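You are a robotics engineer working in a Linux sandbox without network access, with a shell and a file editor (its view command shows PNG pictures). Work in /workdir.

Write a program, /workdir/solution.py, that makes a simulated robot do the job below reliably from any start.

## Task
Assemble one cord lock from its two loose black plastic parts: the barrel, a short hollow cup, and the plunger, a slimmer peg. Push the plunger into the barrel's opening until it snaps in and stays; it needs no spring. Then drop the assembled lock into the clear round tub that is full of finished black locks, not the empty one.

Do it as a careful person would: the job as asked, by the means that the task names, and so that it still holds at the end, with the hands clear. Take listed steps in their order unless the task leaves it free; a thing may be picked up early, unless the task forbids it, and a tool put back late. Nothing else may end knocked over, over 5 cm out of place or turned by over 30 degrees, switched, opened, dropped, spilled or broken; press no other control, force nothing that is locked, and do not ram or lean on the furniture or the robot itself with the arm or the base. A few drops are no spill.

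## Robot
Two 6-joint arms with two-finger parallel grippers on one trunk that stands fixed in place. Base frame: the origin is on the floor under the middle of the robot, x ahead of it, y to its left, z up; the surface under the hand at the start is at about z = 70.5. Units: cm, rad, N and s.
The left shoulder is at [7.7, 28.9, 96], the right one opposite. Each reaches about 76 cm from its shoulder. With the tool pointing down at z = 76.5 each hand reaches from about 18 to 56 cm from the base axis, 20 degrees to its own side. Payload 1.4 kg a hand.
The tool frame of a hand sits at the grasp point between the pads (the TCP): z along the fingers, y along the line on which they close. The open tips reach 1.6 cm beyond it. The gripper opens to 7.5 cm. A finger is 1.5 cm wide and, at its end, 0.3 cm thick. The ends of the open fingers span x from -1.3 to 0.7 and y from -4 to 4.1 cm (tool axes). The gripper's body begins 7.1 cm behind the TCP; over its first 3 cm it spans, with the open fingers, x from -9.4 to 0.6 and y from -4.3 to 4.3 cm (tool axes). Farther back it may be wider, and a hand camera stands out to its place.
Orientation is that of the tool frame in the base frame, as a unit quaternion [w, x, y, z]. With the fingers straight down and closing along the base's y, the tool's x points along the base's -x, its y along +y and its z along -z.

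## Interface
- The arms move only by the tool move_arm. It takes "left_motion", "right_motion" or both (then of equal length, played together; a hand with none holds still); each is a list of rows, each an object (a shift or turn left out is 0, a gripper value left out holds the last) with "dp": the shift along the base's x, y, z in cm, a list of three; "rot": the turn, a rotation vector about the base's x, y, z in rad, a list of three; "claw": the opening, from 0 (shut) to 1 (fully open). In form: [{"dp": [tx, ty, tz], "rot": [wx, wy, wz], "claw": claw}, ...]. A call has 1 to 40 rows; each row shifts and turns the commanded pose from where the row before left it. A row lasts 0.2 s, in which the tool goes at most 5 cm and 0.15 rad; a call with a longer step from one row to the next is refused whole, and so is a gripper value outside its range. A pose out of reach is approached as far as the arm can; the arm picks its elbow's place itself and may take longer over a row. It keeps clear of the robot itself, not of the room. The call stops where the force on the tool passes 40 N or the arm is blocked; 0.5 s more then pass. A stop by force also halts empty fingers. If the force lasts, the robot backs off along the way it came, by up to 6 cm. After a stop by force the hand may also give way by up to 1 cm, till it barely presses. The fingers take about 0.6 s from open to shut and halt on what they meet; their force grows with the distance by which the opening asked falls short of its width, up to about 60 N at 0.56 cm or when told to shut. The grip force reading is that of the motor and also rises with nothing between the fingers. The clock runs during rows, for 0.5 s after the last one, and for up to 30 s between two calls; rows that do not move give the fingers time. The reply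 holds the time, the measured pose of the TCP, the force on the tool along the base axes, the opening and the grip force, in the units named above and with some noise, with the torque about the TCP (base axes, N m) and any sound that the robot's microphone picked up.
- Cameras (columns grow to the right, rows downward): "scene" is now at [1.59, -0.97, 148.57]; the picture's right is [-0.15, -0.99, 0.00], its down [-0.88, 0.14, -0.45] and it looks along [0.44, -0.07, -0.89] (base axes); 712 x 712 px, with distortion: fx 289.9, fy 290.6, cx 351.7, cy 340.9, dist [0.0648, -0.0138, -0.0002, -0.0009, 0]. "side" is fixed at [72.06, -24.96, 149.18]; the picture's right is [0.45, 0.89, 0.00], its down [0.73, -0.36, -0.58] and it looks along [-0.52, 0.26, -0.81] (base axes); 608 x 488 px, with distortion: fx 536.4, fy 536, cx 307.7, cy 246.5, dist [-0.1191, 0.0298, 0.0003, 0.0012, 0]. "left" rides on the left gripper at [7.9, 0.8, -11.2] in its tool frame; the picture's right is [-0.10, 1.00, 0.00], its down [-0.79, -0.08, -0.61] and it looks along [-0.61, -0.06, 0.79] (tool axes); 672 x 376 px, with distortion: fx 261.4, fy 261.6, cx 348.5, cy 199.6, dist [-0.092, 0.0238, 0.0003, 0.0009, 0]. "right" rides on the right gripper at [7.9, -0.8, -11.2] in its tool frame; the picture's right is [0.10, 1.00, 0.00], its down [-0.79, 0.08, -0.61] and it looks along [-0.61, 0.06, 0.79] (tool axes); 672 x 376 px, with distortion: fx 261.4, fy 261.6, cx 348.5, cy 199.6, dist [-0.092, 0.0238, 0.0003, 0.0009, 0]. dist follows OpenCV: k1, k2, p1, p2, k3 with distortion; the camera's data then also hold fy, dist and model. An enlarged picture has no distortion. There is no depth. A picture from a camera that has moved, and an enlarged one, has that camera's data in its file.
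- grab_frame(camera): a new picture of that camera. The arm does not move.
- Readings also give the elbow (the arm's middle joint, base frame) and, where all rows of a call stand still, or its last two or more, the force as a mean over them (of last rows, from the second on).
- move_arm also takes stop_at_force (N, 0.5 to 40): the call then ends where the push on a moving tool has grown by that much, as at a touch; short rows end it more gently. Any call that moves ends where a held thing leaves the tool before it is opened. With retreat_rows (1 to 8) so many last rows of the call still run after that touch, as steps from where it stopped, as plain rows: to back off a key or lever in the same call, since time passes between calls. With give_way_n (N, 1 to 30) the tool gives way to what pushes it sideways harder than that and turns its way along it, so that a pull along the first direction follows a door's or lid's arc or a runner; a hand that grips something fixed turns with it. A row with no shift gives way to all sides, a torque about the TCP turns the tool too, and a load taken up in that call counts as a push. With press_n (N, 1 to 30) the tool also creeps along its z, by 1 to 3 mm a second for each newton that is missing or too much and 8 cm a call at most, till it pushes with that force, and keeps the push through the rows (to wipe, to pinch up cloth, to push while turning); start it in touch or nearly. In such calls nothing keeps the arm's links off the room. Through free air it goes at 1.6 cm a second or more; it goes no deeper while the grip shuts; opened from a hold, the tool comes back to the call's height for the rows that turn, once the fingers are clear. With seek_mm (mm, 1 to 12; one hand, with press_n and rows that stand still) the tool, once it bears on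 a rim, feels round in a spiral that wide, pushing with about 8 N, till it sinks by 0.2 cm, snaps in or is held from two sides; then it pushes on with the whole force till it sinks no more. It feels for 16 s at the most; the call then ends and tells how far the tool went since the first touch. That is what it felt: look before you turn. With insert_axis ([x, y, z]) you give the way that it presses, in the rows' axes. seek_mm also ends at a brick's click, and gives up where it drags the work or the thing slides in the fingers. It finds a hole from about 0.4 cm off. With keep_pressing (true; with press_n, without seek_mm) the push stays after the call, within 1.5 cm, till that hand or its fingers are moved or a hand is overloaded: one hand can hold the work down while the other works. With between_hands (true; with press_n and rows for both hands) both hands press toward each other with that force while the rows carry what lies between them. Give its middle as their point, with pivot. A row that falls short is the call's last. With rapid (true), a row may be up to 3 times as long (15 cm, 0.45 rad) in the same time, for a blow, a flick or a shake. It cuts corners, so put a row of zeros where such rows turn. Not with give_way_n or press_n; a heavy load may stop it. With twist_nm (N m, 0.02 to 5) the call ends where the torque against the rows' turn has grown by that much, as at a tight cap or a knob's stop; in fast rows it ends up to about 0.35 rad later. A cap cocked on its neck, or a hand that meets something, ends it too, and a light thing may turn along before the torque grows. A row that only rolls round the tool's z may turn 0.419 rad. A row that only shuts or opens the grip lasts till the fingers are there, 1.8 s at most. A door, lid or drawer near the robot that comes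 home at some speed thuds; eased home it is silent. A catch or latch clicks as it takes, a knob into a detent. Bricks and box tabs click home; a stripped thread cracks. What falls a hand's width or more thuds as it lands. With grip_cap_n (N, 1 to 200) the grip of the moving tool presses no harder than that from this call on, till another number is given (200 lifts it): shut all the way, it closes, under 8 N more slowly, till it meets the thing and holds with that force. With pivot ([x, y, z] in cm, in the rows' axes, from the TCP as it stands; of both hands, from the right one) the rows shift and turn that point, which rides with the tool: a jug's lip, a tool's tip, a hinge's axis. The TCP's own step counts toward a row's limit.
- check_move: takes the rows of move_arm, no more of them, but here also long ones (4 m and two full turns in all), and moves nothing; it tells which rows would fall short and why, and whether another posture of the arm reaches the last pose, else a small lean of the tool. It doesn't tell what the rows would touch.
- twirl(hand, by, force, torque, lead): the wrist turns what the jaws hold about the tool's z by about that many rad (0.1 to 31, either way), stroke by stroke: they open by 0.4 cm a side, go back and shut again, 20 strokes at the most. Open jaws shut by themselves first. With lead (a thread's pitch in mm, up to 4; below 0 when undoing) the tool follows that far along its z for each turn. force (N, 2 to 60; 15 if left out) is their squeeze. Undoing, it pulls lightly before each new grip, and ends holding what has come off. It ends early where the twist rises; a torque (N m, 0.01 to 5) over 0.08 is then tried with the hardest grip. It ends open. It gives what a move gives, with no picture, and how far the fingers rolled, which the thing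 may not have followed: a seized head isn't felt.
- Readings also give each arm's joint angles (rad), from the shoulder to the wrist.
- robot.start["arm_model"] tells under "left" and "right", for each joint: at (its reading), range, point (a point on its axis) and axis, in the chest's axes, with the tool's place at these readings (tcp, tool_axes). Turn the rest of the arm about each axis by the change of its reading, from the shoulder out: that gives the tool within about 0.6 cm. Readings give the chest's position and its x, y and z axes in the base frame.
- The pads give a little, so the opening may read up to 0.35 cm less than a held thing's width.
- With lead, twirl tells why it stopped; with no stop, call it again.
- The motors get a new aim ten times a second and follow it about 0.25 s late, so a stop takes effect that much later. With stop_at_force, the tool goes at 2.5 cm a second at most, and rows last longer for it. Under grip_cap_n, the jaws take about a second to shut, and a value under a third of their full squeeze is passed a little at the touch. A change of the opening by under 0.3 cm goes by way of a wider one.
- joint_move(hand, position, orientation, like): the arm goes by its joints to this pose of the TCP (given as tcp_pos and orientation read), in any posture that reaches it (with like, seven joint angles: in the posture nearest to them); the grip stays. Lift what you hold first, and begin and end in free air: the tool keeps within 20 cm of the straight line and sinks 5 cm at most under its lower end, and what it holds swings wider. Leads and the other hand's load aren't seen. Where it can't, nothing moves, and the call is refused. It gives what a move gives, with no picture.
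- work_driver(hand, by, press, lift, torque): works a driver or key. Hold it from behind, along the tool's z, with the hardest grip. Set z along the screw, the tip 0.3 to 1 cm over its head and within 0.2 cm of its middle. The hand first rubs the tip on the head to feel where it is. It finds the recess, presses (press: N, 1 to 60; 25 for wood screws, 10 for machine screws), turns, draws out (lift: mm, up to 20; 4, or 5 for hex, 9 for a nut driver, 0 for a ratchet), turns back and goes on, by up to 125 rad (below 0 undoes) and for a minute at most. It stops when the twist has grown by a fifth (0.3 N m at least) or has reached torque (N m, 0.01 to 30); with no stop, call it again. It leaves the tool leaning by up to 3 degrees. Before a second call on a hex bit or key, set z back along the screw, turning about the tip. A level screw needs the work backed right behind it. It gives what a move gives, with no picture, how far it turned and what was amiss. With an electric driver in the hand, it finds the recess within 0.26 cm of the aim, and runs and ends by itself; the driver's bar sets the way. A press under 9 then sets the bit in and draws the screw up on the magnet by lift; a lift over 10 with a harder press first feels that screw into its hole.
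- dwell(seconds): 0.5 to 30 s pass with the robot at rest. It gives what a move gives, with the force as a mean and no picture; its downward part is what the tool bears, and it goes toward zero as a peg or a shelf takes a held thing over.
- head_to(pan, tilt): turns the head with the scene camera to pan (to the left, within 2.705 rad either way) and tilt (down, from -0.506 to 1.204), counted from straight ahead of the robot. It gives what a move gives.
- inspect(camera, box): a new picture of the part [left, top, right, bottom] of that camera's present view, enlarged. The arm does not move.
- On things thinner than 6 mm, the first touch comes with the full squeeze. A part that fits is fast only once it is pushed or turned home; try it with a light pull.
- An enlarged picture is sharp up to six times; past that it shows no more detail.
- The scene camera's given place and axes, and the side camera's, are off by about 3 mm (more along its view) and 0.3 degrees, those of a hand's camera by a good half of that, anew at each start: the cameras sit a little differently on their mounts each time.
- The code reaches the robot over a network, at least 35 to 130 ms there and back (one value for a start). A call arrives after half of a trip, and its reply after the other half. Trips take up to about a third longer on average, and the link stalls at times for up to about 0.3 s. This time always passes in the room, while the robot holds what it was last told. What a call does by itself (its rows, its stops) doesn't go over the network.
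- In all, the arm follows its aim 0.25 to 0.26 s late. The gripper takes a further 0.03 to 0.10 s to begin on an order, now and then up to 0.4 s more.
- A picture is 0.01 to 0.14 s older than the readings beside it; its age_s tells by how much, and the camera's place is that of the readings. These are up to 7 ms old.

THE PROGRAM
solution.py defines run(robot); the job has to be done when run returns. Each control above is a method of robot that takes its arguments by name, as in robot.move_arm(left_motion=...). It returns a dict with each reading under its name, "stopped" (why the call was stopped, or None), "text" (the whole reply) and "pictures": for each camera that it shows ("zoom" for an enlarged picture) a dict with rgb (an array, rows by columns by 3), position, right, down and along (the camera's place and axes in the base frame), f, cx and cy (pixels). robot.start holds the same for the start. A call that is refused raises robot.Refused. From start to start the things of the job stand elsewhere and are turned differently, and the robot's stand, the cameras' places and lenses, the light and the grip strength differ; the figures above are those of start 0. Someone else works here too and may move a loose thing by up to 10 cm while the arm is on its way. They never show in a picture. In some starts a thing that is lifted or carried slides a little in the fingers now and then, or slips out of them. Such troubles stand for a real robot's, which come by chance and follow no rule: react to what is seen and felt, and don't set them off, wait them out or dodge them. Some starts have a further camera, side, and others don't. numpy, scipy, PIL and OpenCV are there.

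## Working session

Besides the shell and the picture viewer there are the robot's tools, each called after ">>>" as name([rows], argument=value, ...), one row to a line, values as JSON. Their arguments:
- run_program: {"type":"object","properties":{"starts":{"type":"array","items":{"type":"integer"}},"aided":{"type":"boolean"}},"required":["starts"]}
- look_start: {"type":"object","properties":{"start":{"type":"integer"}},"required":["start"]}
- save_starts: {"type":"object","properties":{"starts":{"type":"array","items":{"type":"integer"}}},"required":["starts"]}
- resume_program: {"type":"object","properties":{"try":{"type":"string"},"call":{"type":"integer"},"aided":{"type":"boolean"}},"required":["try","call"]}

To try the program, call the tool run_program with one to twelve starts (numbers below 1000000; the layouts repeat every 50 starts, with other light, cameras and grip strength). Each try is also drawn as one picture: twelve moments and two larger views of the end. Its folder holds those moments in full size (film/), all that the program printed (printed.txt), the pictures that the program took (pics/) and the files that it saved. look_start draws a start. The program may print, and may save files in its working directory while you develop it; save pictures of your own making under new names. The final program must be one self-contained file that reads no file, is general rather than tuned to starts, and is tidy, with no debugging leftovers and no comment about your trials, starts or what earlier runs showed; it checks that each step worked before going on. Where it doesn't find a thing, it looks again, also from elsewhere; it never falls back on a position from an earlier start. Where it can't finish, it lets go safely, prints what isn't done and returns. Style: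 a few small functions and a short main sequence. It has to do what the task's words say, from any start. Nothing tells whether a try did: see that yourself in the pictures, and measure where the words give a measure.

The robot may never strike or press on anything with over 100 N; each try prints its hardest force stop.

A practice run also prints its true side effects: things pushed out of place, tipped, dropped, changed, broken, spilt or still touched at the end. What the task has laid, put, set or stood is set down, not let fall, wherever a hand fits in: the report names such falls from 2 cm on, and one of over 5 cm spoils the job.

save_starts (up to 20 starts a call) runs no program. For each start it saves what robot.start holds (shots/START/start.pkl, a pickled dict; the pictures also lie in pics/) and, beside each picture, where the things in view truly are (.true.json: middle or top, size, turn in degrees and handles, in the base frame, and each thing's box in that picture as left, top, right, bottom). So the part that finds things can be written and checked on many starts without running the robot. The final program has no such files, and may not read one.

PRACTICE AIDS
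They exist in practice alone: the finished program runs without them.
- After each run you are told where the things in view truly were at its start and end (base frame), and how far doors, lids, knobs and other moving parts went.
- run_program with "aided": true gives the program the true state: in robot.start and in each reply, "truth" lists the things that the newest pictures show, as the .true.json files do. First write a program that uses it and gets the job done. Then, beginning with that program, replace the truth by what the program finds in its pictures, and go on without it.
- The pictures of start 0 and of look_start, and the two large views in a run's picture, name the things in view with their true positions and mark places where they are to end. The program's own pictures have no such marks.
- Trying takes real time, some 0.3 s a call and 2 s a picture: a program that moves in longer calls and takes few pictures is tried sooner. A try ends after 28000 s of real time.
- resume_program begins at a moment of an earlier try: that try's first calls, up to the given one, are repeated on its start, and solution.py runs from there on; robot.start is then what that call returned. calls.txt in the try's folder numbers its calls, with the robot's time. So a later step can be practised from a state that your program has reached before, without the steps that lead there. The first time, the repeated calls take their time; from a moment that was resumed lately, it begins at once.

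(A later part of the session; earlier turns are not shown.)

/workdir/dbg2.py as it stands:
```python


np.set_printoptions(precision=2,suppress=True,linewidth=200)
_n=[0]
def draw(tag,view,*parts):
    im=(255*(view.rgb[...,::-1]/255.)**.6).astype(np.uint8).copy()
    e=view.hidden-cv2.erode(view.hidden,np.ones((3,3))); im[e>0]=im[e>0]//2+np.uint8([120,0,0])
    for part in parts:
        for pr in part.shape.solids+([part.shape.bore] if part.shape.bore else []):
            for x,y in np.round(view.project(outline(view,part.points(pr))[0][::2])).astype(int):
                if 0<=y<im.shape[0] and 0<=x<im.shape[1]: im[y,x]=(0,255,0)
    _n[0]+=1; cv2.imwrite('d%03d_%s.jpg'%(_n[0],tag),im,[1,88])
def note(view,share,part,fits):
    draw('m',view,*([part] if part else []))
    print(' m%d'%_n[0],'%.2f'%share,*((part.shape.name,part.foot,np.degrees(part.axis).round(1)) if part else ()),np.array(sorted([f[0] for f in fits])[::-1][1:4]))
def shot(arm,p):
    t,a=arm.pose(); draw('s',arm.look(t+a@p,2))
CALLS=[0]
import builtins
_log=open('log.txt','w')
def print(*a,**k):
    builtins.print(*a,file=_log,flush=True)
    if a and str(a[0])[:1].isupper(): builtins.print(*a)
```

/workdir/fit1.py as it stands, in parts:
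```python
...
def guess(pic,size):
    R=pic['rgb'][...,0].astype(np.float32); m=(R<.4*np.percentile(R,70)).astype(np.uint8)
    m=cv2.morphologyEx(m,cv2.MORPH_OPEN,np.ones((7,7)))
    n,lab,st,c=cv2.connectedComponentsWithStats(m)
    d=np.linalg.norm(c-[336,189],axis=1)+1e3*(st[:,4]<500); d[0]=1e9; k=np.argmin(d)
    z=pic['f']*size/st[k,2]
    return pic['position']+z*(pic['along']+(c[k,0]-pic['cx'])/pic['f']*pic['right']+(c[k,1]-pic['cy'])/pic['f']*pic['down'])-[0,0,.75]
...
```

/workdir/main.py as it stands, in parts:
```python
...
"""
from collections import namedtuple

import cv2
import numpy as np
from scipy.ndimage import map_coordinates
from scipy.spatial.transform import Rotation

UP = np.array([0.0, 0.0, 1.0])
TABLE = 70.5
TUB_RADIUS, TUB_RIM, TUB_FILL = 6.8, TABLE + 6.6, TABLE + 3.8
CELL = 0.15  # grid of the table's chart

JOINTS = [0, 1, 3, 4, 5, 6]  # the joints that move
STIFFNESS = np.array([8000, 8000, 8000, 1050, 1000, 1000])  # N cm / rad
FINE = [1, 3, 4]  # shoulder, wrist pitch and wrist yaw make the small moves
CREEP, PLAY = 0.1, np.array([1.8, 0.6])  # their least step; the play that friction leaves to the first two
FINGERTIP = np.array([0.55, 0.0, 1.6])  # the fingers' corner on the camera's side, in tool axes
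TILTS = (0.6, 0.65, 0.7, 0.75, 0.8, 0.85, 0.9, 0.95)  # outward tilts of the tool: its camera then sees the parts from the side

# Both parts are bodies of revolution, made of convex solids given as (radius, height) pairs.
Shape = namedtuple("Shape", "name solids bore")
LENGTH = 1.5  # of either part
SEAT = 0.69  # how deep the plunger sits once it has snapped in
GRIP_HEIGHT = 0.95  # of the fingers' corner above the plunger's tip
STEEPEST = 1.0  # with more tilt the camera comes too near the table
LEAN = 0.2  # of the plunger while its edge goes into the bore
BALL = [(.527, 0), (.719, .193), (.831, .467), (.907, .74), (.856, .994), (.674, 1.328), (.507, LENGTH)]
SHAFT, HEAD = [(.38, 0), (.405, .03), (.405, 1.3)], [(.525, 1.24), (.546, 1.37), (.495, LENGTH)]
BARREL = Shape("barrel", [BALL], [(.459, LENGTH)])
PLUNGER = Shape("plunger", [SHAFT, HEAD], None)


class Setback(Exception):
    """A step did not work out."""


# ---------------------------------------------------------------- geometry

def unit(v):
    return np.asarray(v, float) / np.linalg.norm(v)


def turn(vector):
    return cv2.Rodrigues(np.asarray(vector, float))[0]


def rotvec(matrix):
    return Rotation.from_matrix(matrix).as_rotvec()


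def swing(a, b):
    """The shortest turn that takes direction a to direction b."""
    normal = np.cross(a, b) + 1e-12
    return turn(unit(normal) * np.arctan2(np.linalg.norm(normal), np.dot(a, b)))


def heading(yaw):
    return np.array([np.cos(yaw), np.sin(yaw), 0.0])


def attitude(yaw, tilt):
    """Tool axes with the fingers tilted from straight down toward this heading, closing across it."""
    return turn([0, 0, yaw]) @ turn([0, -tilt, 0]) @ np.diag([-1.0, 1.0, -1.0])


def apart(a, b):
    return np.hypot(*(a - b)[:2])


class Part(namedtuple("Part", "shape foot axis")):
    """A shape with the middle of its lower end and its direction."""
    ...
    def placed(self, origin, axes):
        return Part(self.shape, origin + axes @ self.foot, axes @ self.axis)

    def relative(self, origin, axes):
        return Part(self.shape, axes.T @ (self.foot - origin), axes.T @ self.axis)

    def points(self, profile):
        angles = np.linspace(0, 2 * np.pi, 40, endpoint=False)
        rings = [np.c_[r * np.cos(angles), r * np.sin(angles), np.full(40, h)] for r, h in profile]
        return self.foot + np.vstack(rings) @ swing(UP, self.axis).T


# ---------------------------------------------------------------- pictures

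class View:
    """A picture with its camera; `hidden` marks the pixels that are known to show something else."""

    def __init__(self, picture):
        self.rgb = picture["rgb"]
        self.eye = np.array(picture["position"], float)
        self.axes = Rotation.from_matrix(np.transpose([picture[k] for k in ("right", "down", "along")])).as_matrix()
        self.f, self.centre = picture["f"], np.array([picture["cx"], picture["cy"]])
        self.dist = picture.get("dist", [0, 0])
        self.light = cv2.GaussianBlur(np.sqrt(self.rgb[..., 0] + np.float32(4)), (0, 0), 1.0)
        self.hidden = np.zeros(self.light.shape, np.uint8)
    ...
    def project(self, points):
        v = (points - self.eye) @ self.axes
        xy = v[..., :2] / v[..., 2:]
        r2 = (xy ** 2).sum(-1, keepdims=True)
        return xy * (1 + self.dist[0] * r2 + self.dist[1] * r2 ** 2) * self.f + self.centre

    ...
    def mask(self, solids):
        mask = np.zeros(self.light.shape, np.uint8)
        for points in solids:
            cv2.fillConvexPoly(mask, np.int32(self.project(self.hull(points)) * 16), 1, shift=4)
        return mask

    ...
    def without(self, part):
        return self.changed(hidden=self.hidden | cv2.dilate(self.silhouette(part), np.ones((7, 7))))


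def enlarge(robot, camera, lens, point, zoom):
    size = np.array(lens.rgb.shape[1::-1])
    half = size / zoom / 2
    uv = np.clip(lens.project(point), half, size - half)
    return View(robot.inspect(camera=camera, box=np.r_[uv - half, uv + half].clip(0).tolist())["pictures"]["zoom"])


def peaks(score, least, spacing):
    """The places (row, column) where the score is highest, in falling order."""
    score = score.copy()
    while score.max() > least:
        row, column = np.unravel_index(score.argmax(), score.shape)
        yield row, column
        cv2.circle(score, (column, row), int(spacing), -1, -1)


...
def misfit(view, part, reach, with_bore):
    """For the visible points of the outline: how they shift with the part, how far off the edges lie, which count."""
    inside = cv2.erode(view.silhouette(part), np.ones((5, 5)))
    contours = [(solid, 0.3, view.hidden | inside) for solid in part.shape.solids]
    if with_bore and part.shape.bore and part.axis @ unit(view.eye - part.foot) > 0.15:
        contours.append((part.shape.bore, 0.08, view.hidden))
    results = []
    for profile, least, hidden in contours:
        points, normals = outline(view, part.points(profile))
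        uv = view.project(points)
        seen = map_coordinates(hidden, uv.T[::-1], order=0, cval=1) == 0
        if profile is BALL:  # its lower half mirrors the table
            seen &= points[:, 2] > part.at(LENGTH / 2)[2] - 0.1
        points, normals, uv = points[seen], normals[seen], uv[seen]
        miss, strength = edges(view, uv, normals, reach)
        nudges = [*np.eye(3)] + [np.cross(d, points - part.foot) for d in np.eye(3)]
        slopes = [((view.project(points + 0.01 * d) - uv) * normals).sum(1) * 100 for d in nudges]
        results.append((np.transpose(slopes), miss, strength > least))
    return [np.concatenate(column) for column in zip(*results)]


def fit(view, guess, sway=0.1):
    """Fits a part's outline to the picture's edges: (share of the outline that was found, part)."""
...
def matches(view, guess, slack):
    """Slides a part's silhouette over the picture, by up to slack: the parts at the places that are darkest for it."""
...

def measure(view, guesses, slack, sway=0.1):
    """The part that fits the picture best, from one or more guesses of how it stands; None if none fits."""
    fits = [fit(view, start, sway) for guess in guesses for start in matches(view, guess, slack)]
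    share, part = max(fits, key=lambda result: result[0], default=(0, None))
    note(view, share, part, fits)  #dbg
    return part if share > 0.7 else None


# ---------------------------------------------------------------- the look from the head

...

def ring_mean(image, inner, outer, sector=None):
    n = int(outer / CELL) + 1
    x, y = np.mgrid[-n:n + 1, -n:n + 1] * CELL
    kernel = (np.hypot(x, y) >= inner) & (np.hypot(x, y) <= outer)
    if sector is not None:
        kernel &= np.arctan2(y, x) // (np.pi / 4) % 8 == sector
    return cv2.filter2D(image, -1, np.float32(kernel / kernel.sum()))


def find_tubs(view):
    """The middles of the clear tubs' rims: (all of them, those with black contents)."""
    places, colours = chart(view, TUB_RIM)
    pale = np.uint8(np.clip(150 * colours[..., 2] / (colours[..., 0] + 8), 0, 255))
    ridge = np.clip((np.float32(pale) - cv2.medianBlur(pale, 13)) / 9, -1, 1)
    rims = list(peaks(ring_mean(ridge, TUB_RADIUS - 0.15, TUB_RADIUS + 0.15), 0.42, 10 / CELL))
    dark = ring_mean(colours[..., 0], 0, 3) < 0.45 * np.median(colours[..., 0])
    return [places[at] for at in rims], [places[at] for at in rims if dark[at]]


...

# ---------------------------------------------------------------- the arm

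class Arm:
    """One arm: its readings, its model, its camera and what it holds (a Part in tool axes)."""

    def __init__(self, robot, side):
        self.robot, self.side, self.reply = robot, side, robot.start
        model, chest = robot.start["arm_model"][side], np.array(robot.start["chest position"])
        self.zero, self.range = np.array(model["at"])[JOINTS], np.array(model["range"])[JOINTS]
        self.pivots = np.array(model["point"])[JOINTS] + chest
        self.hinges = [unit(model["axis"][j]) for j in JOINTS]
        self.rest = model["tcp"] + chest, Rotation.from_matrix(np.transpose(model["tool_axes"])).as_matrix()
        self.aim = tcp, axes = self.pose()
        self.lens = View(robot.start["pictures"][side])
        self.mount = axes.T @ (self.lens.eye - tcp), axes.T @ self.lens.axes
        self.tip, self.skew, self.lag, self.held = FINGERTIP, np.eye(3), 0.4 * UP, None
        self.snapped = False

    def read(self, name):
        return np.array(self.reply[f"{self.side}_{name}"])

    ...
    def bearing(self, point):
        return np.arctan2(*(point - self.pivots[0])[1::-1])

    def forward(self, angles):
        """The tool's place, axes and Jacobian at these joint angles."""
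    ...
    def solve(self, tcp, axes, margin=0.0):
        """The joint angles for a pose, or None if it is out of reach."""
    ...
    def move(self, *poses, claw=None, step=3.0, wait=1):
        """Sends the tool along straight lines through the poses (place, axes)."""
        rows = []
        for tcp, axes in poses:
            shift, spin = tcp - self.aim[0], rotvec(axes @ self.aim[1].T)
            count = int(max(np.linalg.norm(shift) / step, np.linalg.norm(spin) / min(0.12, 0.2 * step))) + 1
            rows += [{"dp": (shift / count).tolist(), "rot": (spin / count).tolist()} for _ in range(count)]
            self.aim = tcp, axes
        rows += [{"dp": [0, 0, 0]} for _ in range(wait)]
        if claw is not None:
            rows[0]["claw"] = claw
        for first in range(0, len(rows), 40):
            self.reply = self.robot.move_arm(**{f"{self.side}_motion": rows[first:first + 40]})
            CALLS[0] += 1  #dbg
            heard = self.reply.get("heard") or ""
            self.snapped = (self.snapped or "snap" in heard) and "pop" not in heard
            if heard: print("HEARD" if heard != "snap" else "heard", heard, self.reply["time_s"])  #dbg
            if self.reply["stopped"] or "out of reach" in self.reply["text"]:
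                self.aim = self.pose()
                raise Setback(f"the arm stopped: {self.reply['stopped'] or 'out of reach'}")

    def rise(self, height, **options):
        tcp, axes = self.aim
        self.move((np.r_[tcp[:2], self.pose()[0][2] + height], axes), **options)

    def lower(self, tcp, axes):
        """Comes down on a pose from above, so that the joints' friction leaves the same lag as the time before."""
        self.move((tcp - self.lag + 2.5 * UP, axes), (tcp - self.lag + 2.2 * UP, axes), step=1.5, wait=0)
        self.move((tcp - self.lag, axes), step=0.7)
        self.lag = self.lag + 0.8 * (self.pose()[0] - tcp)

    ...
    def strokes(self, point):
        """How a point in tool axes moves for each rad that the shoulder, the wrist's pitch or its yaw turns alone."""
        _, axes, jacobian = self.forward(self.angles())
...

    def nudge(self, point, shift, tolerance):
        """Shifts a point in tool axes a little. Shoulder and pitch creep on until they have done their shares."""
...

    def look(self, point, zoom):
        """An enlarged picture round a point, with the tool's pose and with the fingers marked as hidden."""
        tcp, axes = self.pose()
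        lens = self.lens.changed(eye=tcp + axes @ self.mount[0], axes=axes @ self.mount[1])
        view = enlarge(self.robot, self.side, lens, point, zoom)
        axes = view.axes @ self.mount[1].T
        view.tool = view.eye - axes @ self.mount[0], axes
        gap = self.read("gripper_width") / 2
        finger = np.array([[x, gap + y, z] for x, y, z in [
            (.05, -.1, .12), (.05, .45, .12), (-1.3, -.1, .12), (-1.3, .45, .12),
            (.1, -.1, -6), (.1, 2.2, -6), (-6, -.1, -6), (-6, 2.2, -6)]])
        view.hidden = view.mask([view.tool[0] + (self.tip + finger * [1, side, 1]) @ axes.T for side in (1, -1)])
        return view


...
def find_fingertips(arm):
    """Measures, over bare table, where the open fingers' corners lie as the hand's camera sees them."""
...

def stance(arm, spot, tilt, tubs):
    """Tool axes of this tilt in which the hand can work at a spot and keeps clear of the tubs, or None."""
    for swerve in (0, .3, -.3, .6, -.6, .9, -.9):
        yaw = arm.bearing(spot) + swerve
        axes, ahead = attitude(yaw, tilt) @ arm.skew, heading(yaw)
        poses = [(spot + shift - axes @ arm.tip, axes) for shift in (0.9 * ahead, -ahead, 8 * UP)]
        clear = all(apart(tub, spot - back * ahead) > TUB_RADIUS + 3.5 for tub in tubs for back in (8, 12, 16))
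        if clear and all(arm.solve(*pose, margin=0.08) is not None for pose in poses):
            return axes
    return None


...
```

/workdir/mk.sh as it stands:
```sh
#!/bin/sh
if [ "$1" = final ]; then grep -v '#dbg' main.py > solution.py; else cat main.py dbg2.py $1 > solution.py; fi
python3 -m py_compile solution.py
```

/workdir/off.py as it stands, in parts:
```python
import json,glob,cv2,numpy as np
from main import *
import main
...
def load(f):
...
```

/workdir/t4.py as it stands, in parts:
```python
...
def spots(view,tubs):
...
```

```bash
cd /workdir; cp main.py main_v3.py; python3 - <<'E'
s=open('main.py').read()
def rep(a,b):
    global s
    assert s.count(a)==1,(s.count(a),a)
    s=s.replace(a,b)
def cut(a,b,new):
    global s
    i=s.index(a); j=s.index(b,i) if b else len(s)
    s=s[:i]+new+s[j:]
cut('from collections','# ---------------------------------------------------------------- geometry','''from collections import namedtuple
from contextlib import suppress

import cv2
import numpy as np
from scipy.ndimage import map_coordinates
from scipy.spatial.transform import Rotation

UP = np.array([0.0, 0.0, 1.0])
TABLE = 70.5
TUB_RADIUS, TUB_RIM, TUB_FILL = 6.8, 6.6, 4.2  # heights above the table
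CELL = 0.15  # grid of the table's chart
LOOKOUTS = (None, None, (36, 15), (40, -8), (48, 10))  # whence to look after each vain search; None is the head
ATTEMPTS = 14

JOINTS = [0, 1, 3, 4, 5, 6]  # the joints that move
STIFFNESS = np.array([8000, 8000, 8000, 1050, 1000, 1000])  # N cm / rad
FINE = [1, 3, 4]  # shoulder, wrist pitch and wrist yaw make the small moves
CREEP, PLAY = 0.1, np.array([1.8, 0.6])  # their least step; the play that friction leaves to the first two
FINGERTIP = np.array([0.55, 0.0, 1.6])  # the fingers' corner on the camera's side, in tool axes
TILTS = (0.6, 0.65, 0.7, 0.75, 0.8, 0.85, 0.9, 0.95)  # outward tilts of the tool, for a view from the side
TILT_RANGE = (-0.66, 1.0)  # beyond it the gripper's body or its camera comes too near the table
LEAN = 0.2  # of the plunger while its edge goes into the bore

LENGTH = 1.5  # of either part
SEAT = 0.69  # how deep the plunger sits once it has snapped in
ENTERED = 0.42  # from this depth on it cannot be resting on the rim
GRIP_HEIGHT = 0.95  # of the fingers' corner above the plunger's tip
LYING = 1.47  # between a lying plunger's axis and the vertical

# The parts are bodies of revolution: convex solids given as (radius, height) pairs, and the slants in which they rest.
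Shape = namedtuple("Shape", "name solids bore slants")
BALL = [(.527, 0), (.719, .193), (.831, .467), (.907, .74), (.856, .994), (.674, 1.328), (.507, LENGTH)]
SHAFT, HEAD = [(.38, 0), (.405, .03), (.405, 1.3)], [(.525, 1.24), (.546, 1.37), (.495, LENGTH)]
SEATED_BALL = [(radius, height + SEAT - LENGTH) for radius, height in BALL]
BARREL = Shape("barrel", [BALL], [(.459, LENGTH)], (0,))
PLUNGER = Shape("plunger", [SHAFT, HEAD], None, (0, LYING, np.pi))
LOCK = Shape("lock", [SEATED_BALL, SHAFT, HEAD], None, (0, 1.8))  # measured from the plunger's tip


class Setback(Exception):
    """A step did not work out."""


class NotFound(Setback):
    """A thing was not seen."""


class BadGrip(Setback):
    """The plunger sits in the fingers in a way that is of no use."""


''')
rep('''        return self.foot + np.vstack(rings) @ swing(UP, self.axis).T
''','''        return self.foot + np.vstack(rings) @ swing(UP, self.axis).T

    def slant(self):
        return np.arccos(np.clip(self.axis[2], -1, 1))

    def lowest(self):
        return self.points(sum(self.shape.solids, []))[:, 2].min()


def resting(shape, spot):
    """The ways in which a part may stand or lie at a spot."""
    axes = [np.sin(slant) * heading(yaw) + np.cos(slant) * UP for slant in shape.slants
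            for yaw in np.linspace(0, 2 * np.pi, 12 if 0 < slant < np.pi else 1, endpoint=False)]
    return [Part(shape, spot - np.mean(shape.solids[0], axis=0)[1] * axis, axis) for axis in axes]
''')
rep('''    normal = np.cross(a, b) + 1e-12
''','''    normal = np.cross(a, b) + [1e-12, 0, 0]
''')
cut('def enlarge(','def peaks','''def enlarge(robot, camera, lens, points, zoom):
    """A new picture of the camera's view round one or more points, enlarged as far as they all stay in it."""
    size, uv = np.array(lens.rgb.shape[1::-1]), lens.project(np.atleast_2d(points))
    half = size / 2 * np.clip((np.ptp(uv, axis=0) / size).max(), 1 / zoom, 1)
    middle = np.clip((uv.min(0) + uv.max(0)) / 2, half, size - half)
    box = np.r_[middle - half, middle + half].clip(0).tolist()
    return View(robot.inspect(camera=camera, box=box)["pictures"]["zoom"])


''')
rep('''        if profile is BALL:  # its lower half mirrors the table
            seen &= points[:, 2] > part.at(LENGTH / 2)[2] - 0.1
''','''        if profile in (BALL, SEATED_BALL):  # its lower half mirrors the table
            seen &= points[:, 2] > part.at(np.mean(profile, axis=0)[1])[2] - 0.1
''')
cut('def measure(','# ---------------------------------------------------------------- the look','''def measure(view, guesses, slack):
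    """The part that fits the picture best, from one or more guesses of how it stands; None if none fits."""
    fits = [(*fit(view, start), guess.slant()) for guess in guesses for start in matches(view, guess, slack)]
    scores = [(share - 0.8 * abs(part.slant() - slant), part) for share, part, slant in fits if share > 0.7]
    note(view, *max(scores, key=lambda score: score[0], default=max(fits, key=lambda f: f[0], default=(0, None))[:2]), scores)  #dbg
    return max(scores, key=lambda score: score[0], default=(0, None))[1]


''')
cut('# ---------------------------------------------------------------- the look','def ring_mean','''# ---------------------------------------------------------------- finding things on the table

def chart(view, height):
    """The picture spread out on a level plane above the table: (places, colours, where they are known)."""
    x, y = np.meshgrid(np.arange(18, 84, CELL), np.arange(-42, 44, CELL), indexing="ij")
    places = np.dstack([x, y, np.full_like(x, TABLE + height)])
    layers = cv2.remap(np.float32(np.dstack([view.rgb, 1 - view.hidden])), np.float32(view.project(places)), None, cv2.INTER_LINEAR)
    return places, layers[..., :3], (layers[..., 3] > 0.9) & (view.depth(places) > 0)


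''')
cut('def find_tubs','# ---------------------------------------------------------------- the arm','''def room_in(mask):
    """How far each place of the chart lies inside a mask."""
    return cv2.distanceTransform(np.pad(np.uint8(mask), 1), cv2.DIST_L2, 5)[1:-1, 1:-1] * CELL


def find_tubs(view):
    """The middles of the clear tubs' rims: (all of them, those with black contents)."""
    places, colours, known = chart(view, TUB_RIM)
    pale = np.uint8(np.clip(150 * colours[..., 2] / (colours[..., 0] + 8), 0, 255))
    ridge = np.clip((np.float32(pale) - cv2.medianBlur(pale, 13)) / 9, -1, 1) * known
    rims = list(peaks(ring_mean(ridge, TUB_RADIUS - 0.15, TUB_RADIUS + 0.15), 0.42, 10 / CELL))
    dark = known & (ring_mean(colours[..., 0], 0, 3) < 0.45 * np.median(colours[known, 0]))
    return [places[at] for at in rims], [places[at] for at in rims if dark[at]]


def find_wood(colours, known):
    """Masks of the bare wood and of the whole table."""
    red, green, blue = cv2.split(colours)
    yellow = cv2.blur((green - blue) / (red + 8), (5, 5))
    wood = cv2.morphologyEx(np.uint8(yellow > 0.7 * np.median(yellow[known])), cv2.MORPH_OPEN, np.ones((9, 9)))
    contour = max(cv2.findContours(wood, cv2.RETR_EXTERNAL, cv2.CHAIN_APPROX_SIMPLE)[0], key=cv2.contourArea)
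    return wood, cv2.fillConvexPoly(np.zeros_like(wood), cv2.convexHull(contour), 1)


def find_spots(view, tubs, shoulder):
    """The small black things on the table, the plainest first: (those as wide as a barrel, the slimmer ones)."""
    places, colours, known = chart(view, LENGTH / 2)
    table = (room_in(find_wood(colours, known)[1] & known) > 1.8) & (apart(places, shoulder) < 76)
    light = np.log(np.maximum(colours[..., 0] / np.median(colours[known, 0]), 0.2))
    core, flank = ring_mean(light, 0, 0.4), ring_mean(light, 0.55, 0.85)
    around = np.sort([ring_mean(light, 1.4, 2.0, sector) for sector in range(8)], axis=0)[1]
    wide, slim = [], []
    for at in peaks((around - (2 * core + flank) / 3) * table, 0.3, 1.5 / CELL):
        if all(apart(places[at], tub) > TUB_RADIUS for tub in tubs) and core[at] < -1.15:
            (wide if flank[at] - core[at] < 0.3 * (around[at] - core[at]) else slim).append(places[at])
            print("spot", places[at], "core %.2f flank %.2f around %.2f" % (core[at], flank[at], around[at]))  #dbg
    return wide, slim


def find_bare_place(view, shoulder):
    """The place in front of the shoulder that has the most bare table round it."""
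    places, colours, known = chart(view, 0)
    handy = (np.abs(apart(places, shoulder) - 38) < 5) & (np.abs(places[..., 1] - shoulder[1]) < 6)
    return places[handy][room_in(find_wood(colours, known)[0] & known)[handy].argmax()]


def overview(robot):
    lens = View(robot.grab_frame(camera="scene")["pictures"]["scene"])
    return enlarge(robot, "scene", lens, np.array([48.0, 2.0, TABLE]), 800 / lens.f)


class Scene:
    """What was last seen on the table; `height` is the table's height by the arm's own readings."""

    def __init__(self):
        self.tubs, self.full, self.wide, self.slim = [], [], [], []
        self.bare, self.height = None, TABLE


''')
rep('''    return np.hypot(*(a - b)[:2])
''','''    return np.linalg.norm((a - b)[..., :2], axis=-1)
''')
rep('''    """One arm: its readings, its model, its camera and what it holds (a Part in tool axes)."""
''','''    """One arm with its model and its camera.

    `aim` is its commanded pose and `lag` how far it comes to rest from that. `skew` is the turn that makes up for the
    error of its readings, `held` the part in its fingers (in tool axes), `locked` whether the parts have snapped together.
    """
''')
rep('''        self.tip, self.skew, self.lag, self.held = FINGERTIP, np.eye(3), 0.4 * UP, None
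        self.snapped = False
''','''        self.shoulder, self.tip, self.skew, self.lag = self.pivots[0], FINGERTIP, np.eye(3), 0.4 * UP
        self.held, self.locked = None, False
''')
rep('''(point - self.pivots[0])[1::-1]''','''(point - self.shoulder)[1::-1]''')
rep('''            self.snapped = (self.snapped or "snap" in heard) and "pop" not in heard
''','''            self.locked = (self.locked or "snap" in heard) and "pop" not in heard
            if self.held and self.read("gripper_width") < 0.4:
                self.held, self.aim = None, self.pose() if self.reply["stopped"] else self.aim
                raise Setback("the part has slipped from the fingers")
''')
rep('''    def look(self, point, zoom):
        """An enlarged picture round a point,''','''    def look(self, points, zoom):
        """An enlarged picture round some points,''')
rep('enlarge(self.robot, self.side, lens, point, zoom)','enlarge(self.robot, self.side, lens, points, zoom)')
cut('def stance(',None,'''# ---------------------------------------------------------------- getting about

def stance(arm, spot, tubs, choices):
    """Tool axes for the first (heading, tilt) in which the hand can work at a spot, clear of the tubs; or None."""
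    for yaw, tilt in choices:
        axes, ahead = attitude(yaw, tilt) @ arm.skew, heading(yaw)
        poses = [(spot + shift - axes @ arm.tip, axes) for shift in (0.9 * ahead, -ahead, 8 * UP)]
        clear = all(apart(tub, spot - back * ahead) > TUB_RADIUS + 3.5 for tub in tubs for back in (8, 12, 16))
        if clear and all(arm.solve(*pose, margin=0.08) is not None for pose in poses):
            return axes
    return None


def facing(arm, spot, tubs, tilts=TILTS):
    """A stance with the first of these tilts that will do, and as straight out from the shoulder as may be."""
    swerves = (0, .3, -.3, .6, -.6, .9, -.9)
    return stance(arm, spot, tubs, [(arm.bearing(spot) + swerve, tilt) for tilt in tilts for swerve in swerves])


def travel(arm, tcp, axes, tubs, **options):
    """Goes to a pose on a way that curves round the shoulder and passes over the tubs in between."""
    here, rot = arm.aim[0] - arm.shoulder, arm.aim[1]
    sweep = (arm.bearing(tcp) - arm.bearing(arm.aim[0])) * UP
    shift, spin = turn(-sweep) @ (tcp - arm.shoulder) - here, rotvec(turn(-sweep) @ axes @ rot.T)
    way = [(arm.shoulder + turn(k * sweep) @ (here + k * shift), turn(k * sweep) @ turn(k * spin) @ rot)
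           for k in np.linspace(0, 1, 7)]
    hand = [place - back * tool[:, 2] for place, tool in way for back in (0, 8, 16)]
    if any(apart(point, tub) < TUB_RADIUS + 5 for point in hand for tub in tubs):
        way = [(np.maximum(place, [-np.inf, -np.inf, TABLE + TUB_RIM + 6.5]), tool) for place, tool in way]
    arm.move(*[pose for pose in way if arm.solve(*pose) is not None], (tcp, axes), **options)


def park(arm, scene):
    """Takes the hand out of the head camera's view; with a part in it, it stays low over bare table."""
    if arm.held:
        axes = attitude(0, TILTS[0])
        travel(arm, scene.bare + 5 * UP - axes @ arm.tip, axes, scene.tubs)
    else:
        side = np.sign(arm.shoulder[1])
        travel(arm, np.array([22, 50 * side, TABLE + 28]), attitude(0.9 * side, 0.1), scene.tubs, step=4)


def survey(arm, scene, lookout=None):
    """Finds the tubs and the loose parts with the head camera, or else with the hand's camera from a lookout."""
    park(arm, scene)
    view = overview(arm.robot)
    scene.tubs, scene.full = find_tubs(view)
    if not arm.held:
        scene.bare = find_bare_place(view, arm.shoulder)
    if lookout:
        travel(arm, np.r_[lookout, TABLE + 20], attitude(0, 0), scene.tubs)
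        view = arm.look(np.r_[lookout, TABLE], zoom=1)
        view = view.without(arm.held.placed(*view.tool)) if arm.held else view
        scene.full = scene.full or find_tubs(view)[1]
    scene.wide, scene.slim = find_spots(view, scene.tubs, arm.shoulder)


def glimpse(arm, guesses):
    """Searches the hand camera's wider view for a part; None if it is not there."""
    view = arm.look(guesses[0].at(LENGTH / 2), zoom=3)
    return measure(view.without(arm.held.placed(*view.tool)) if arm.held else view, guesses, slack=3.5)


def find_part(arm, scene, shapes, spots, tilts):
    """Takes the hand to one spot after another until its camera sees one of the shapes there."""
    for spot in spots[:3]:
        axes = facing(arm, spot, scene.tubs, tilts)
        if axes is None:
            continue
        travel(arm, spot + 2 * UP - axes @ (arm.tip + [0, 0, 4]), axes, scene.tubs, claw=None if arm.held else 1.0)
        part = glimpse(arm, [guess for shape in shapes for guess in resting(shape, spot)])
        if part and abs(part.lowest() - TABLE) < 2.5:
            scene.height = part.lowest()
            return part
    raise NotFound(f"no {shapes[0].name} is to be seen within reach")


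# ---------------------------------------------------------------- gripping and letting go

def grip(arm, scene, part, axes, height, inset=(0, 0, 0)):
    """Grips a part and lifts it. Its axis, at this height, comes to lie by inset from the fingers' corner."""
    if axes is None:
        raise Setback(f"the {part.shape.name} is out of reach")
    point = arm.tip + inset
    travel(arm, part.at(height) + 3.5 * UP - axes @ point, axes, [], claw=0.5 if part.shape is LOCK else 0.33)
    part = glimpse(arm, [part])
    if part:
        arm.lower(part.at(height) + 1.2 * UP - axes @ point, axes)
    for _ in range(25):
        view = part and arm.look(part.at(LENGTH / 2), zoom=5.5)
        part = part and measure(view, [part], slack=1.2)
        if part is None:
            raise Setback("the part has gone from under the fingers")
        miss = part.at(height) - view.tool[0] - view.tool[1] @ point
        print("grip miss", miss, "calls", CALLS[0])  #dbg
        if np.hypot(*miss[:2]) < 0.13 and abs(miss[2]) < 0.1:
            arm.held, scene.height = part.relative(*view.tool), part.lowest()
            arm.move(claw=0, wait=6)
            arm.rise(3.5, step=1)
            return
        arm.nudge(point, miss, np.array([0.06, 0.06]))
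    raise Setback("the fingers do not come to rest at the part")


def check_grip(arm, view=None):
    """Measures anew how the plunger sits in the fingers."""
    view = view or arm.look(arm.held.placed(*arm.pose()).at(LENGTH / 2), zoom=5.5)
    plunger = arm.held.placed(*view.tool)
    axes = [turn(angle * view.tool[1][:, 1]) @ plunger.axis for angle in (-0.6, -0.3, 0.3, 0.6)]
    turned = [Part(PLUNGER, plunger.at(1.3) - 1.3 * axis, axis) for axis in axes]
    plunger = measure(view, [plunger], slack=0.8) or measure(view, turned, slack=0.8)
    if plunger is None:
        raise BadGrip("the plunger has turned in the fingers")
    arm.held = plunger.relative(*view.tool)
    print(" held", arm.held.foot, arm.held.axis, "width", arm.read("gripper_width"))  #dbg


def upright_tilt(arm):
    """The tool's tilt at which the held part is upright."""
    return np.arctan2(-arm.held.axis[0], -arm.held.axis[2])


def touch_down(arm):
    """Lowers the hand until the table stops it, and takes the push off again."""
    heights = []
    while len(heights) < 8 or heights[-5] - heights[-1] > 0.2:
        if len(heights) > 30:
            raise Setback("there is no table under the hand")
        arm.move((arm.aim[0] - 0.25 * UP, arm.aim[1]), wait=0)
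        heights.append(arm.pose()[0][2])
    print("touch", np.round(heights, 2), arm.aim[0])  #dbg
    arm.move((arm.aim[0] + 0.7 * UP, arm.aim[1]))


def let_go(arm):
    """Opens the fingers and draws them back."""
    arm.held = None
    arm.move(claw=arm.read("gripper_width") / 7.5 + 0.15, wait=5)
    arm.move((arm.aim[0] - 3.5 * arm.aim[1][:, 2] + 2 * UP, arm.aim[1]), step=1)


def set_down(arm, scene):
    """Sets the held part on bare table: upright if the grip allows it, else lying with its tip as far outward as may be."""
    tilts = (upright_tilt(arm) + np.array([0, LYING, -LYING]) + np.pi) % (2 * np.pi) - np.pi
    beyond = np.abs(tilts - np.clip(tilts, *TILT_RANGE))
    tilt = np.clip(tilts[0], *TILT_RANGE) if beyond[0] < 0.15 else np.clip(tilts[1 + beyond[1:].argmin()], TILT_RANGE[0], 0.85)
    yaws = sorted(np.arange(-2, 2.1, 0.2), key=lambda yaw: (attitude(yaw, tilt) @ arm.held.axis)[0] + 0.3 * abs(yaw - 0.1))
    spot = scene.bare + UP
    axes = stance(arm, spot, scene.tubs, [(yaw, tilt) for yaw in yaws])
    print("Set down", tilts.round(2), tilt, spot, axes is not None and axes[:, 2])  #dbg
    if axes is None:
        raise Setback("there is no room to set the part down")
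    park(arm, scene)
    travel(arm, spot + 4.5 * UP - axes @ arm.tip, axes, scene.tubs)
    touch_down(arm)
    shot(arm, arm.tip)  #dbg
    let_go(arm)


def along(arm, scene, part, tilts):
    """A stance with the fingers closing across a lying part, best with its tip pointing away from the hand."""
    yaw = np.arctan2(-part.axis[1], -part.axis[0])
    turns = [flip + askew for askew in (0, .25, -.25, .5, -.5, .8, -.8, 1.2, -1.2) for flip in (0, np.pi)]
    return stance(arm, part.at(LENGTH / 2), scene.tubs, [(yaw + by, tilt) for by in turns for tilt in tilts])


# ---------------------------------------------------------------- the steps

def take_plunger(arm, scene):
    """Grips the standing plunger by its head, with a tilt that also reaches the barrel. A fallen one is set up first."""
    in_barrel = LOCK._replace(slants=(0,))
    plunger = find_part(arm, scene, [PLUNGER, in_barrel], scene.slim + scene.wide, TILTS[4:] + TILTS[:4])
    if plunger.slant() > 2.5:
        grip(arm, scene, plunger, facing(arm, plunger.foot, scene.tubs, TILTS[5:]), 0.4, inset=(-0.25, 0, -0.23))
        raise BadGrip("the plunger stands on its head")
    if plunger.slant() > 0.6:
        grip(arm, scene, plunger, along(arm, scene, plunger, (0.8, 0.55, 0.3, 0.9)), 1.3, inset=(-0.25, 0, -0.23))
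        raise BadGrip("the plunger has fallen over")
    axes = arm.pose()[1]
    arm.skew = axes.T @ swing(UP, plunger.axis) @ axes
    tilts = [tilt for tilt in TILTS if all(facing(arm, spot, scene.tubs, [tilt]) is not None for spot in scene.wide[:1])]
    grip(arm, scene, plunger, facing(arm, plunger.at(GRIP_HEIGHT), scene.tubs, tilts or TILTS), GRIP_HEIGHT)
    arm.held = arm.held._replace(shape=PLUNGER)
    check_grip(arm)


def take_lock(arm, scene):
    """Picks a lock that has slipped from the fingers up by its barrel."""
    lock = find_part(arm, scene, [LOCK], scene.wide + scene.slim, TILTS)
    grip(arm, scene, lock, along(arm, scene, lock, TILTS[::2]), SEAT - LENGTH / 2, inset=(-0.45, 0, -0.25))


def carrying(arm, point, axes):
    """The tool's pose that puts the held plunger's tip at a point."""
    return point - axes @ arm.held.foot, axes


def sight_barrel(arm, barrel, slack):
    """Measures the barrel past the held plunger: (barrel or None, view)."""
    view = arm.look([barrel.at(-0.3), arm.held.placed(*arm.pose()).at(LENGTH + 0.5)], zoom=5)
    return measure(view.without(arm.held.placed(*view.tool)), [barrel], slack), view


def sight_depth(arm, barrel, slack=1.2):
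    """Looks how deep the held plunger is in the barrel, 0 if it is not in it: (depth, barrel or None)."""
    barrel, view = sight_barrel(arm, barrel, slack)
    if barrel is None:
        return 0, None
    share, plunger = fit(view.without(barrel), arm.held.placed(*view.tool), sway=0.03)
    axis, sight = unit(barrel.axis + plunger.axis), unit(plunger.foot - view.eye)
    gap = plunger.at(LENGTH) - barrel.at(LENGTH / 2)
    height, far, aside = np.linalg.solve(np.transpose([axis, sight, unit(np.cross(sight, axis))]), gap)
    draw('d', view.without(barrel), plunger)  #dbg
    print("depth %.3f far %.3f aside %.3f share %.2f" % (1.5 * LENGTH - height, far, aside, share), "angle %.1f" % np.degrees(np.arccos(barrel.axis @ plunger.axis)), plunger.relative(*view.tool).at(LENGTH) - arm.held.at(LENGTH))  #dbg
    in_line = share > 0.3 and -0.8 < far < 0.45 and abs(aside) < 0.15
    return 1.5 * LENGTH - height if in_line else 0, barrel


def leaned(arm, barrel, axes):
    """Tool axes in which the plunger leans outward from the barrel's axis, as far as the table and the wrist allow."""
    upright = swing(axes @ arm.held.axis, barrel.axis) @ axes
    for lean in np.linspace(np.clip(TILT_RANGE[1] - upright_tilt(arm), 0, LEAN), 0, 4):
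        axes = turn(-lean * upright[:, 1]) @ upright
        if arm.solve(*carrying(arm, barrel.at(LENGTH), axes), margin=0.08) is not None:
            print("lean", lean)  #dbg
            return axes
    raise BadGrip("the barrel is out of reach with this grip")


def line_up(arm, barrel, axes, offset):
    """Brings the plunger's tip onto the arc on which the wrist's pitch alone takes it into the bore.

    Gives the barrel, the arc's direction and the distance along it. The aim lies by offset beyond the bore's middle.
    """
    outward = unit(np.cross(axes[:, 1], barrel.axis))
    arm.lower(*carrying(arm, barrel.at(LENGTH + 1.3) + 0.8 * outward, axes))
    for _ in range(40):
        barrel, view = sight_barrel(arm, barrel, slack=1.2)
        if barrel is None:
            raise Setback("the barrel has gone from under the plunger")
        check_grip(arm, view.without(barrel))
        way = unit(arm.strokes(arm.held.foot)[:, 1])
        side = unit(np.cross(way, UP))
        miss = barrel.at(LENGTH) + offset * outward - arm.held.placed(*view.tool).foot
        ahead = miss @ barrel.axis / (way @ barrel.axis)
        rest = miss - ahead * way
        print("entry ahead %.3f radial %.3f side %.3f" % (ahead, rest @ outward, rest @ side), "calls", CALLS[0], arm.held.foot)  #dbg
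        in_line = ahead < 0.6 and abs(rest @ outward) < 0.1
        if in_line and abs(rest @ side) < 0.04:
            return barrel, way, ahead
        arm.nudge(arm.held.foot, rest @ side * side if in_line else miss - 0.42 * way, np.array([0.07, 0.15]))
    raise Setback("the plunger does not come to rest over the bore")


def enter(arm, barrel, axes, offset):
    """Swings the leaning plunger's tip into the bore. Gives the barrel, or None if the tip has missed."""
    barrel, way, ahead = line_up(arm, barrel, leaned(arm, barrel, axes), offset)
    for stroke in (ahead - 0.45 / way[2], 0.3, 0.3):
        arm.nudge(arm.held.foot, stroke * way, np.array([np.inf, 0.05]))
        depth, barrel = sight_depth(arm, barrel)
        if not 0 < depth < ENTERED:
            break
    return barrel if depth >= ENTERED else None


def pushing(arm, pose, force):
    """The aim at which the plunger's tip pushes with this force: each joint is set ahead by what it will give."""
    angles = arm.angles(pose)
    _, axes, jacobian = arm.forward(angles)
    return arm.forward(angles + jacobian.T @ np.r_[force, np.cross(axes @ arm.held.foot, force)] / STIFFNESS)[:2]


def straighten(arm, up):
    """Sets the plunger upright in the bore under a light push. Gives the pose without the push."""
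    spin = rotvec(swing(arm.pose()[1] @ arm.held.axis, up))
    foot, shares = arm.held.placed(*arm.aim).foot, np.linspace(0.2, 1, 5)
    poses = [carrying(arm, foot - 0.1 * share * up, turn(share * spin) @ arm.aim[1]) for share in shares]
    arm.move(*[pushing(arm, pose, -min(3, 6 * share) * up) for pose, share in zip(poses, shares)], step=0.25)
    return poses[-1]


def press(arm, pose, up, most):
    """Pushes the plunger down, harder and harder until the snap is heard, and eases off again."""
    force = 3
    while force < most and not arm.locked:
        force += 1
        arm.move(pushing(arm, pose, -force * up), step=0.5, wait=0)
    print("pressed", force, arm.read("wrist_force"), arm.locked)  #dbg
    arm.move(pushing(arm, pose, -force / 2 * up), pose, step=1.5, wait=0)


def snap_in(arm, barrel):
    """Presses the entered plunger home, again if it springs back."""
    up = barrel.axis
    pose = straighten(arm, up)
    for most in (11, 14, 18):
        depth, barrel = sight_depth(arm, barrel)
        if depth < ENTERED:
            return
        press(arm, pose, up, most)
        if arm.locked:
            return


def holds_lock(arm):
    """Whether the barrel hangs on the lifted plunger."""
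    barrel = Part(BARREL, arm.held.at(SEAT - LENGTH), arm.held.axis).placed(*arm.pose())
    return sight_depth(arm, barrel, slack=0.5)[0] > SEAT - 0.1


def assemble(arm, scene):
    """Puts the held plunger into the barrel, snaps it in and lifts the lock."""
    check_grip(arm)
    barrel = find_part(arm, scene, [BARREL], scene.wide + scene.slim, (np.clip(upright_tilt(arm), 0.4, 0.95),) + TILTS)
    for offset in (0, 0, -0.15, 0.15, -0.25, 0.25):
        axes = facing(arm, barrel.at(LENGTH / 2), scene.tubs, [upright_tilt(arm)])
        if axes is None or not 0.35 < upright_tilt(arm) < TILT_RANGE[1] + 0.03:
            raise BadGrip("the barrel is out of reach with this grip")
        entered = enter(arm, barrel, axes, offset)
        if entered:
            scene.height = entered.lowest()
            snap_in(arm, entered)
        arm.rise(4, step=0.7)
        arm.locked = holds_lock(arm)
        if arm.locked:
            return
        print("MISS", offset)  #dbg
        check_grip(arm)
        barrel = glimpse(arm, [entered or barrel])
        if barrel is None:
            raise NotFound("the barrel does not stand where it was")
    raise BadGrip("the plunger does not snap in")


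def deliver(arm, scene):
    """Carries the lock over the tub of finished locks, lowers it to just above them and lets go."""
    if not scene.full:
        raise NotFound("the tub of finished locks is not to be seen")
    tub, ball = scene.full[0], arm.held.at(SEAT - LENGTH / 2)
    axes = facing(arm, tub, [])
    if axes is None:
        raise Setback("the tub is out of reach")
    travel(arm, tub + 4 * UP - axes @ ball, axes, scene.tubs)
    full = find_tubs(overview(arm.robot))[1]
    print("tubs again", full, tub)  #dbg
    if full and apart(tub, full[0]) > 2.5:
        raise Setback("the tub has been moved")
    arm.lower(np.r_[tub[:2], scene.height + TUB_FILL + 1.8] - axes @ ball, axes)
    print("release", arm.pose()[0] + arm.pose()[1] @ ball, scene.height)  #dbg
    shot(arm, ball)  #dbg
    if not arm.locked:
        raise Setback("the barrel has come off")
    let_go(arm)


def attempt(arm, scene, lookout):
    """Does what is left of the job."""
    survey(arm, scene, lookout)
    try:
        if not arm.held:
            (take_lock if arm.locked else take_plunger)(arm, scene)
        if not arm.locked:
            assemble(arm, scene)
    except BadGrip:
        arm.rise(2, step=1)
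        set_down(arm, scene)
        raise
    deliver(arm, scene)
    survey(arm, scene)
    if scene.wide:
        raise Setback("the lock has not stayed in the tub")


def give_up(arm, scene):
    """Lets go safely and says what is not done."""
    with suppress(Setback):
        if arm.held:
            set_down(arm, scene)
        park(arm, scene)
    print("Not done:", "the lock is not known to be in the tub." if arm.locked else "no lock is assembled or in the tub.")


def run(robot):
    arm, scene, searches = Arm(robot, "left"), Scene(), 0
    robot.head_to(pan=0, tilt=1.05)
    with suppress(Setback):
        park(Arm(robot, "right"), scene)
    with suppress(Setback):
        find_fingertips(arm)
    for _ in range(ATTEMPTS):
        try:
            attempt(arm, scene, LOOKOUTS[searches % len(LOOKOUTS)])
            print("Done: the assembled lock lies in the tub of finished locks.")
            return
        except Setback as setback:
            print(f"Trying again: {setback}.")
            searches = searches + 1 if isinstance(setback, NotFound) else 0
            with suppress(Setback):
                arm.rise(3, step=1)
    give_up(arm, scene)
''')
open('main.py','w').write(s)
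E
./mk.sh; wc main.py; cat > t6.py <<'E'
from off import *
main.print=lambda *a:None
sh=np.array([6,30,91.9])
for d in sorted(glob.glob('runs/028_start*')):
    fs=[f for f in sorted(glob.glob(d+'/pics/*zoom*.png')) if json.load(open(f[:-4]+'.json'))['position'][2]>140]
    o=[]
    for f in (fs[0],fs[-1]):
        v=load(f); tubs,full=find_tubs(v); w,s=find_spots(v,tubs,sh); o+=[len(tubs),len(full),len(w),len(s)]
    print(d[5:],o,find_bare_place(load(fs[0]),sh),end=' | ')
E
python3 t6.py
```

```text
  918  5707 44434 main.py
028_start20 [2, 1, 1, 1, 2, 1, 0, 0] [40.95 28.65 70.5 ] | 028_start22 [2, 1, 1, 2, 2, 1, 0, 1] [41.85 27.15 70.5 ] | 028_start23 [2, 1, 1, 1, 2, 1, 0, 0] [42.45 27.15 70.5 ] | 028_start24 [2, 1, 1, 1, 2, 1, 0, 0] [48.3 30.9 70.5] | 028_start25 [2, 1, 1, 1, 2, 1, 0, 0] [42.75 27.45 70.5 ] | 028_start26 [2, 1, 1, 1, 2, 1, 0, 0] [40.65 28.65 70.5 ] | 028_start27 [2, 1, 1, 1, 2, 1, 0, 0] [45.9  29.25 70.5 ] | 028_start28 [2, 1, 1, 1, 2, 1, 0, 0] [41.25 28.5  70.5 ] | 028_start29 [2, 1, 1, 1, 2, 1, 0, 0] [48.9  31.65 70.5 ] | 028_start30 [2, 1, 1, 2, 2, 1, 0, 1] [40.2 28.8 70.5] | 028_start31 [2, 1, 1, 1, 2, 1, 0, 0] [40.5  28.35 70.5 ] | 028_start9 [2, 1, 1, 1, 2, 1, 0, 0] [41.85 27.3  70.5 ] | 
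```

```bash
cd /workdir; python3 - <<'E'
s=open('main.py').read()
def rep(a,b):
    global s
    assert s.count(a)==1,(s.count(a),a)
    s=s.replace(a,b)
rep('''            if self.held and self.read("gripper_width") < 0.4:
                self.held, self.aim = None, self.pose() if self.reply["stopped"] else self.aim
                raise Setback("the part has slipped from the fingers")
''','')
rep('''                raise Setback(f"the arm stopped: {self.reply['stopped'] or 'out of reach'}")
''','''                raise Setback(f"the arm stopped: {self.reply['stopped'] or 'out of reach'}")
        if self.held and self.read("gripper_width") < 0.4:
            self.held = None
            raise Setback("the fingers are empty")
''')
rep('''            (take_lock if arm.locked else take_plunger)(arm, scene)
''','''            (take_lock if arm.locked else take_plunger)(arm, scene)
        elif arm.held.shape is PLUNGER:
            arm.locked = holds_lock(arm)
''')
rep('''print("Done: the assembled lock lies in the tub of finished locks.")''','''print("Done: the lock is in the tub of finished locks.")''')
open('main.py','w').write(s)
E
./mk.sh
```

```text
(no output)
```

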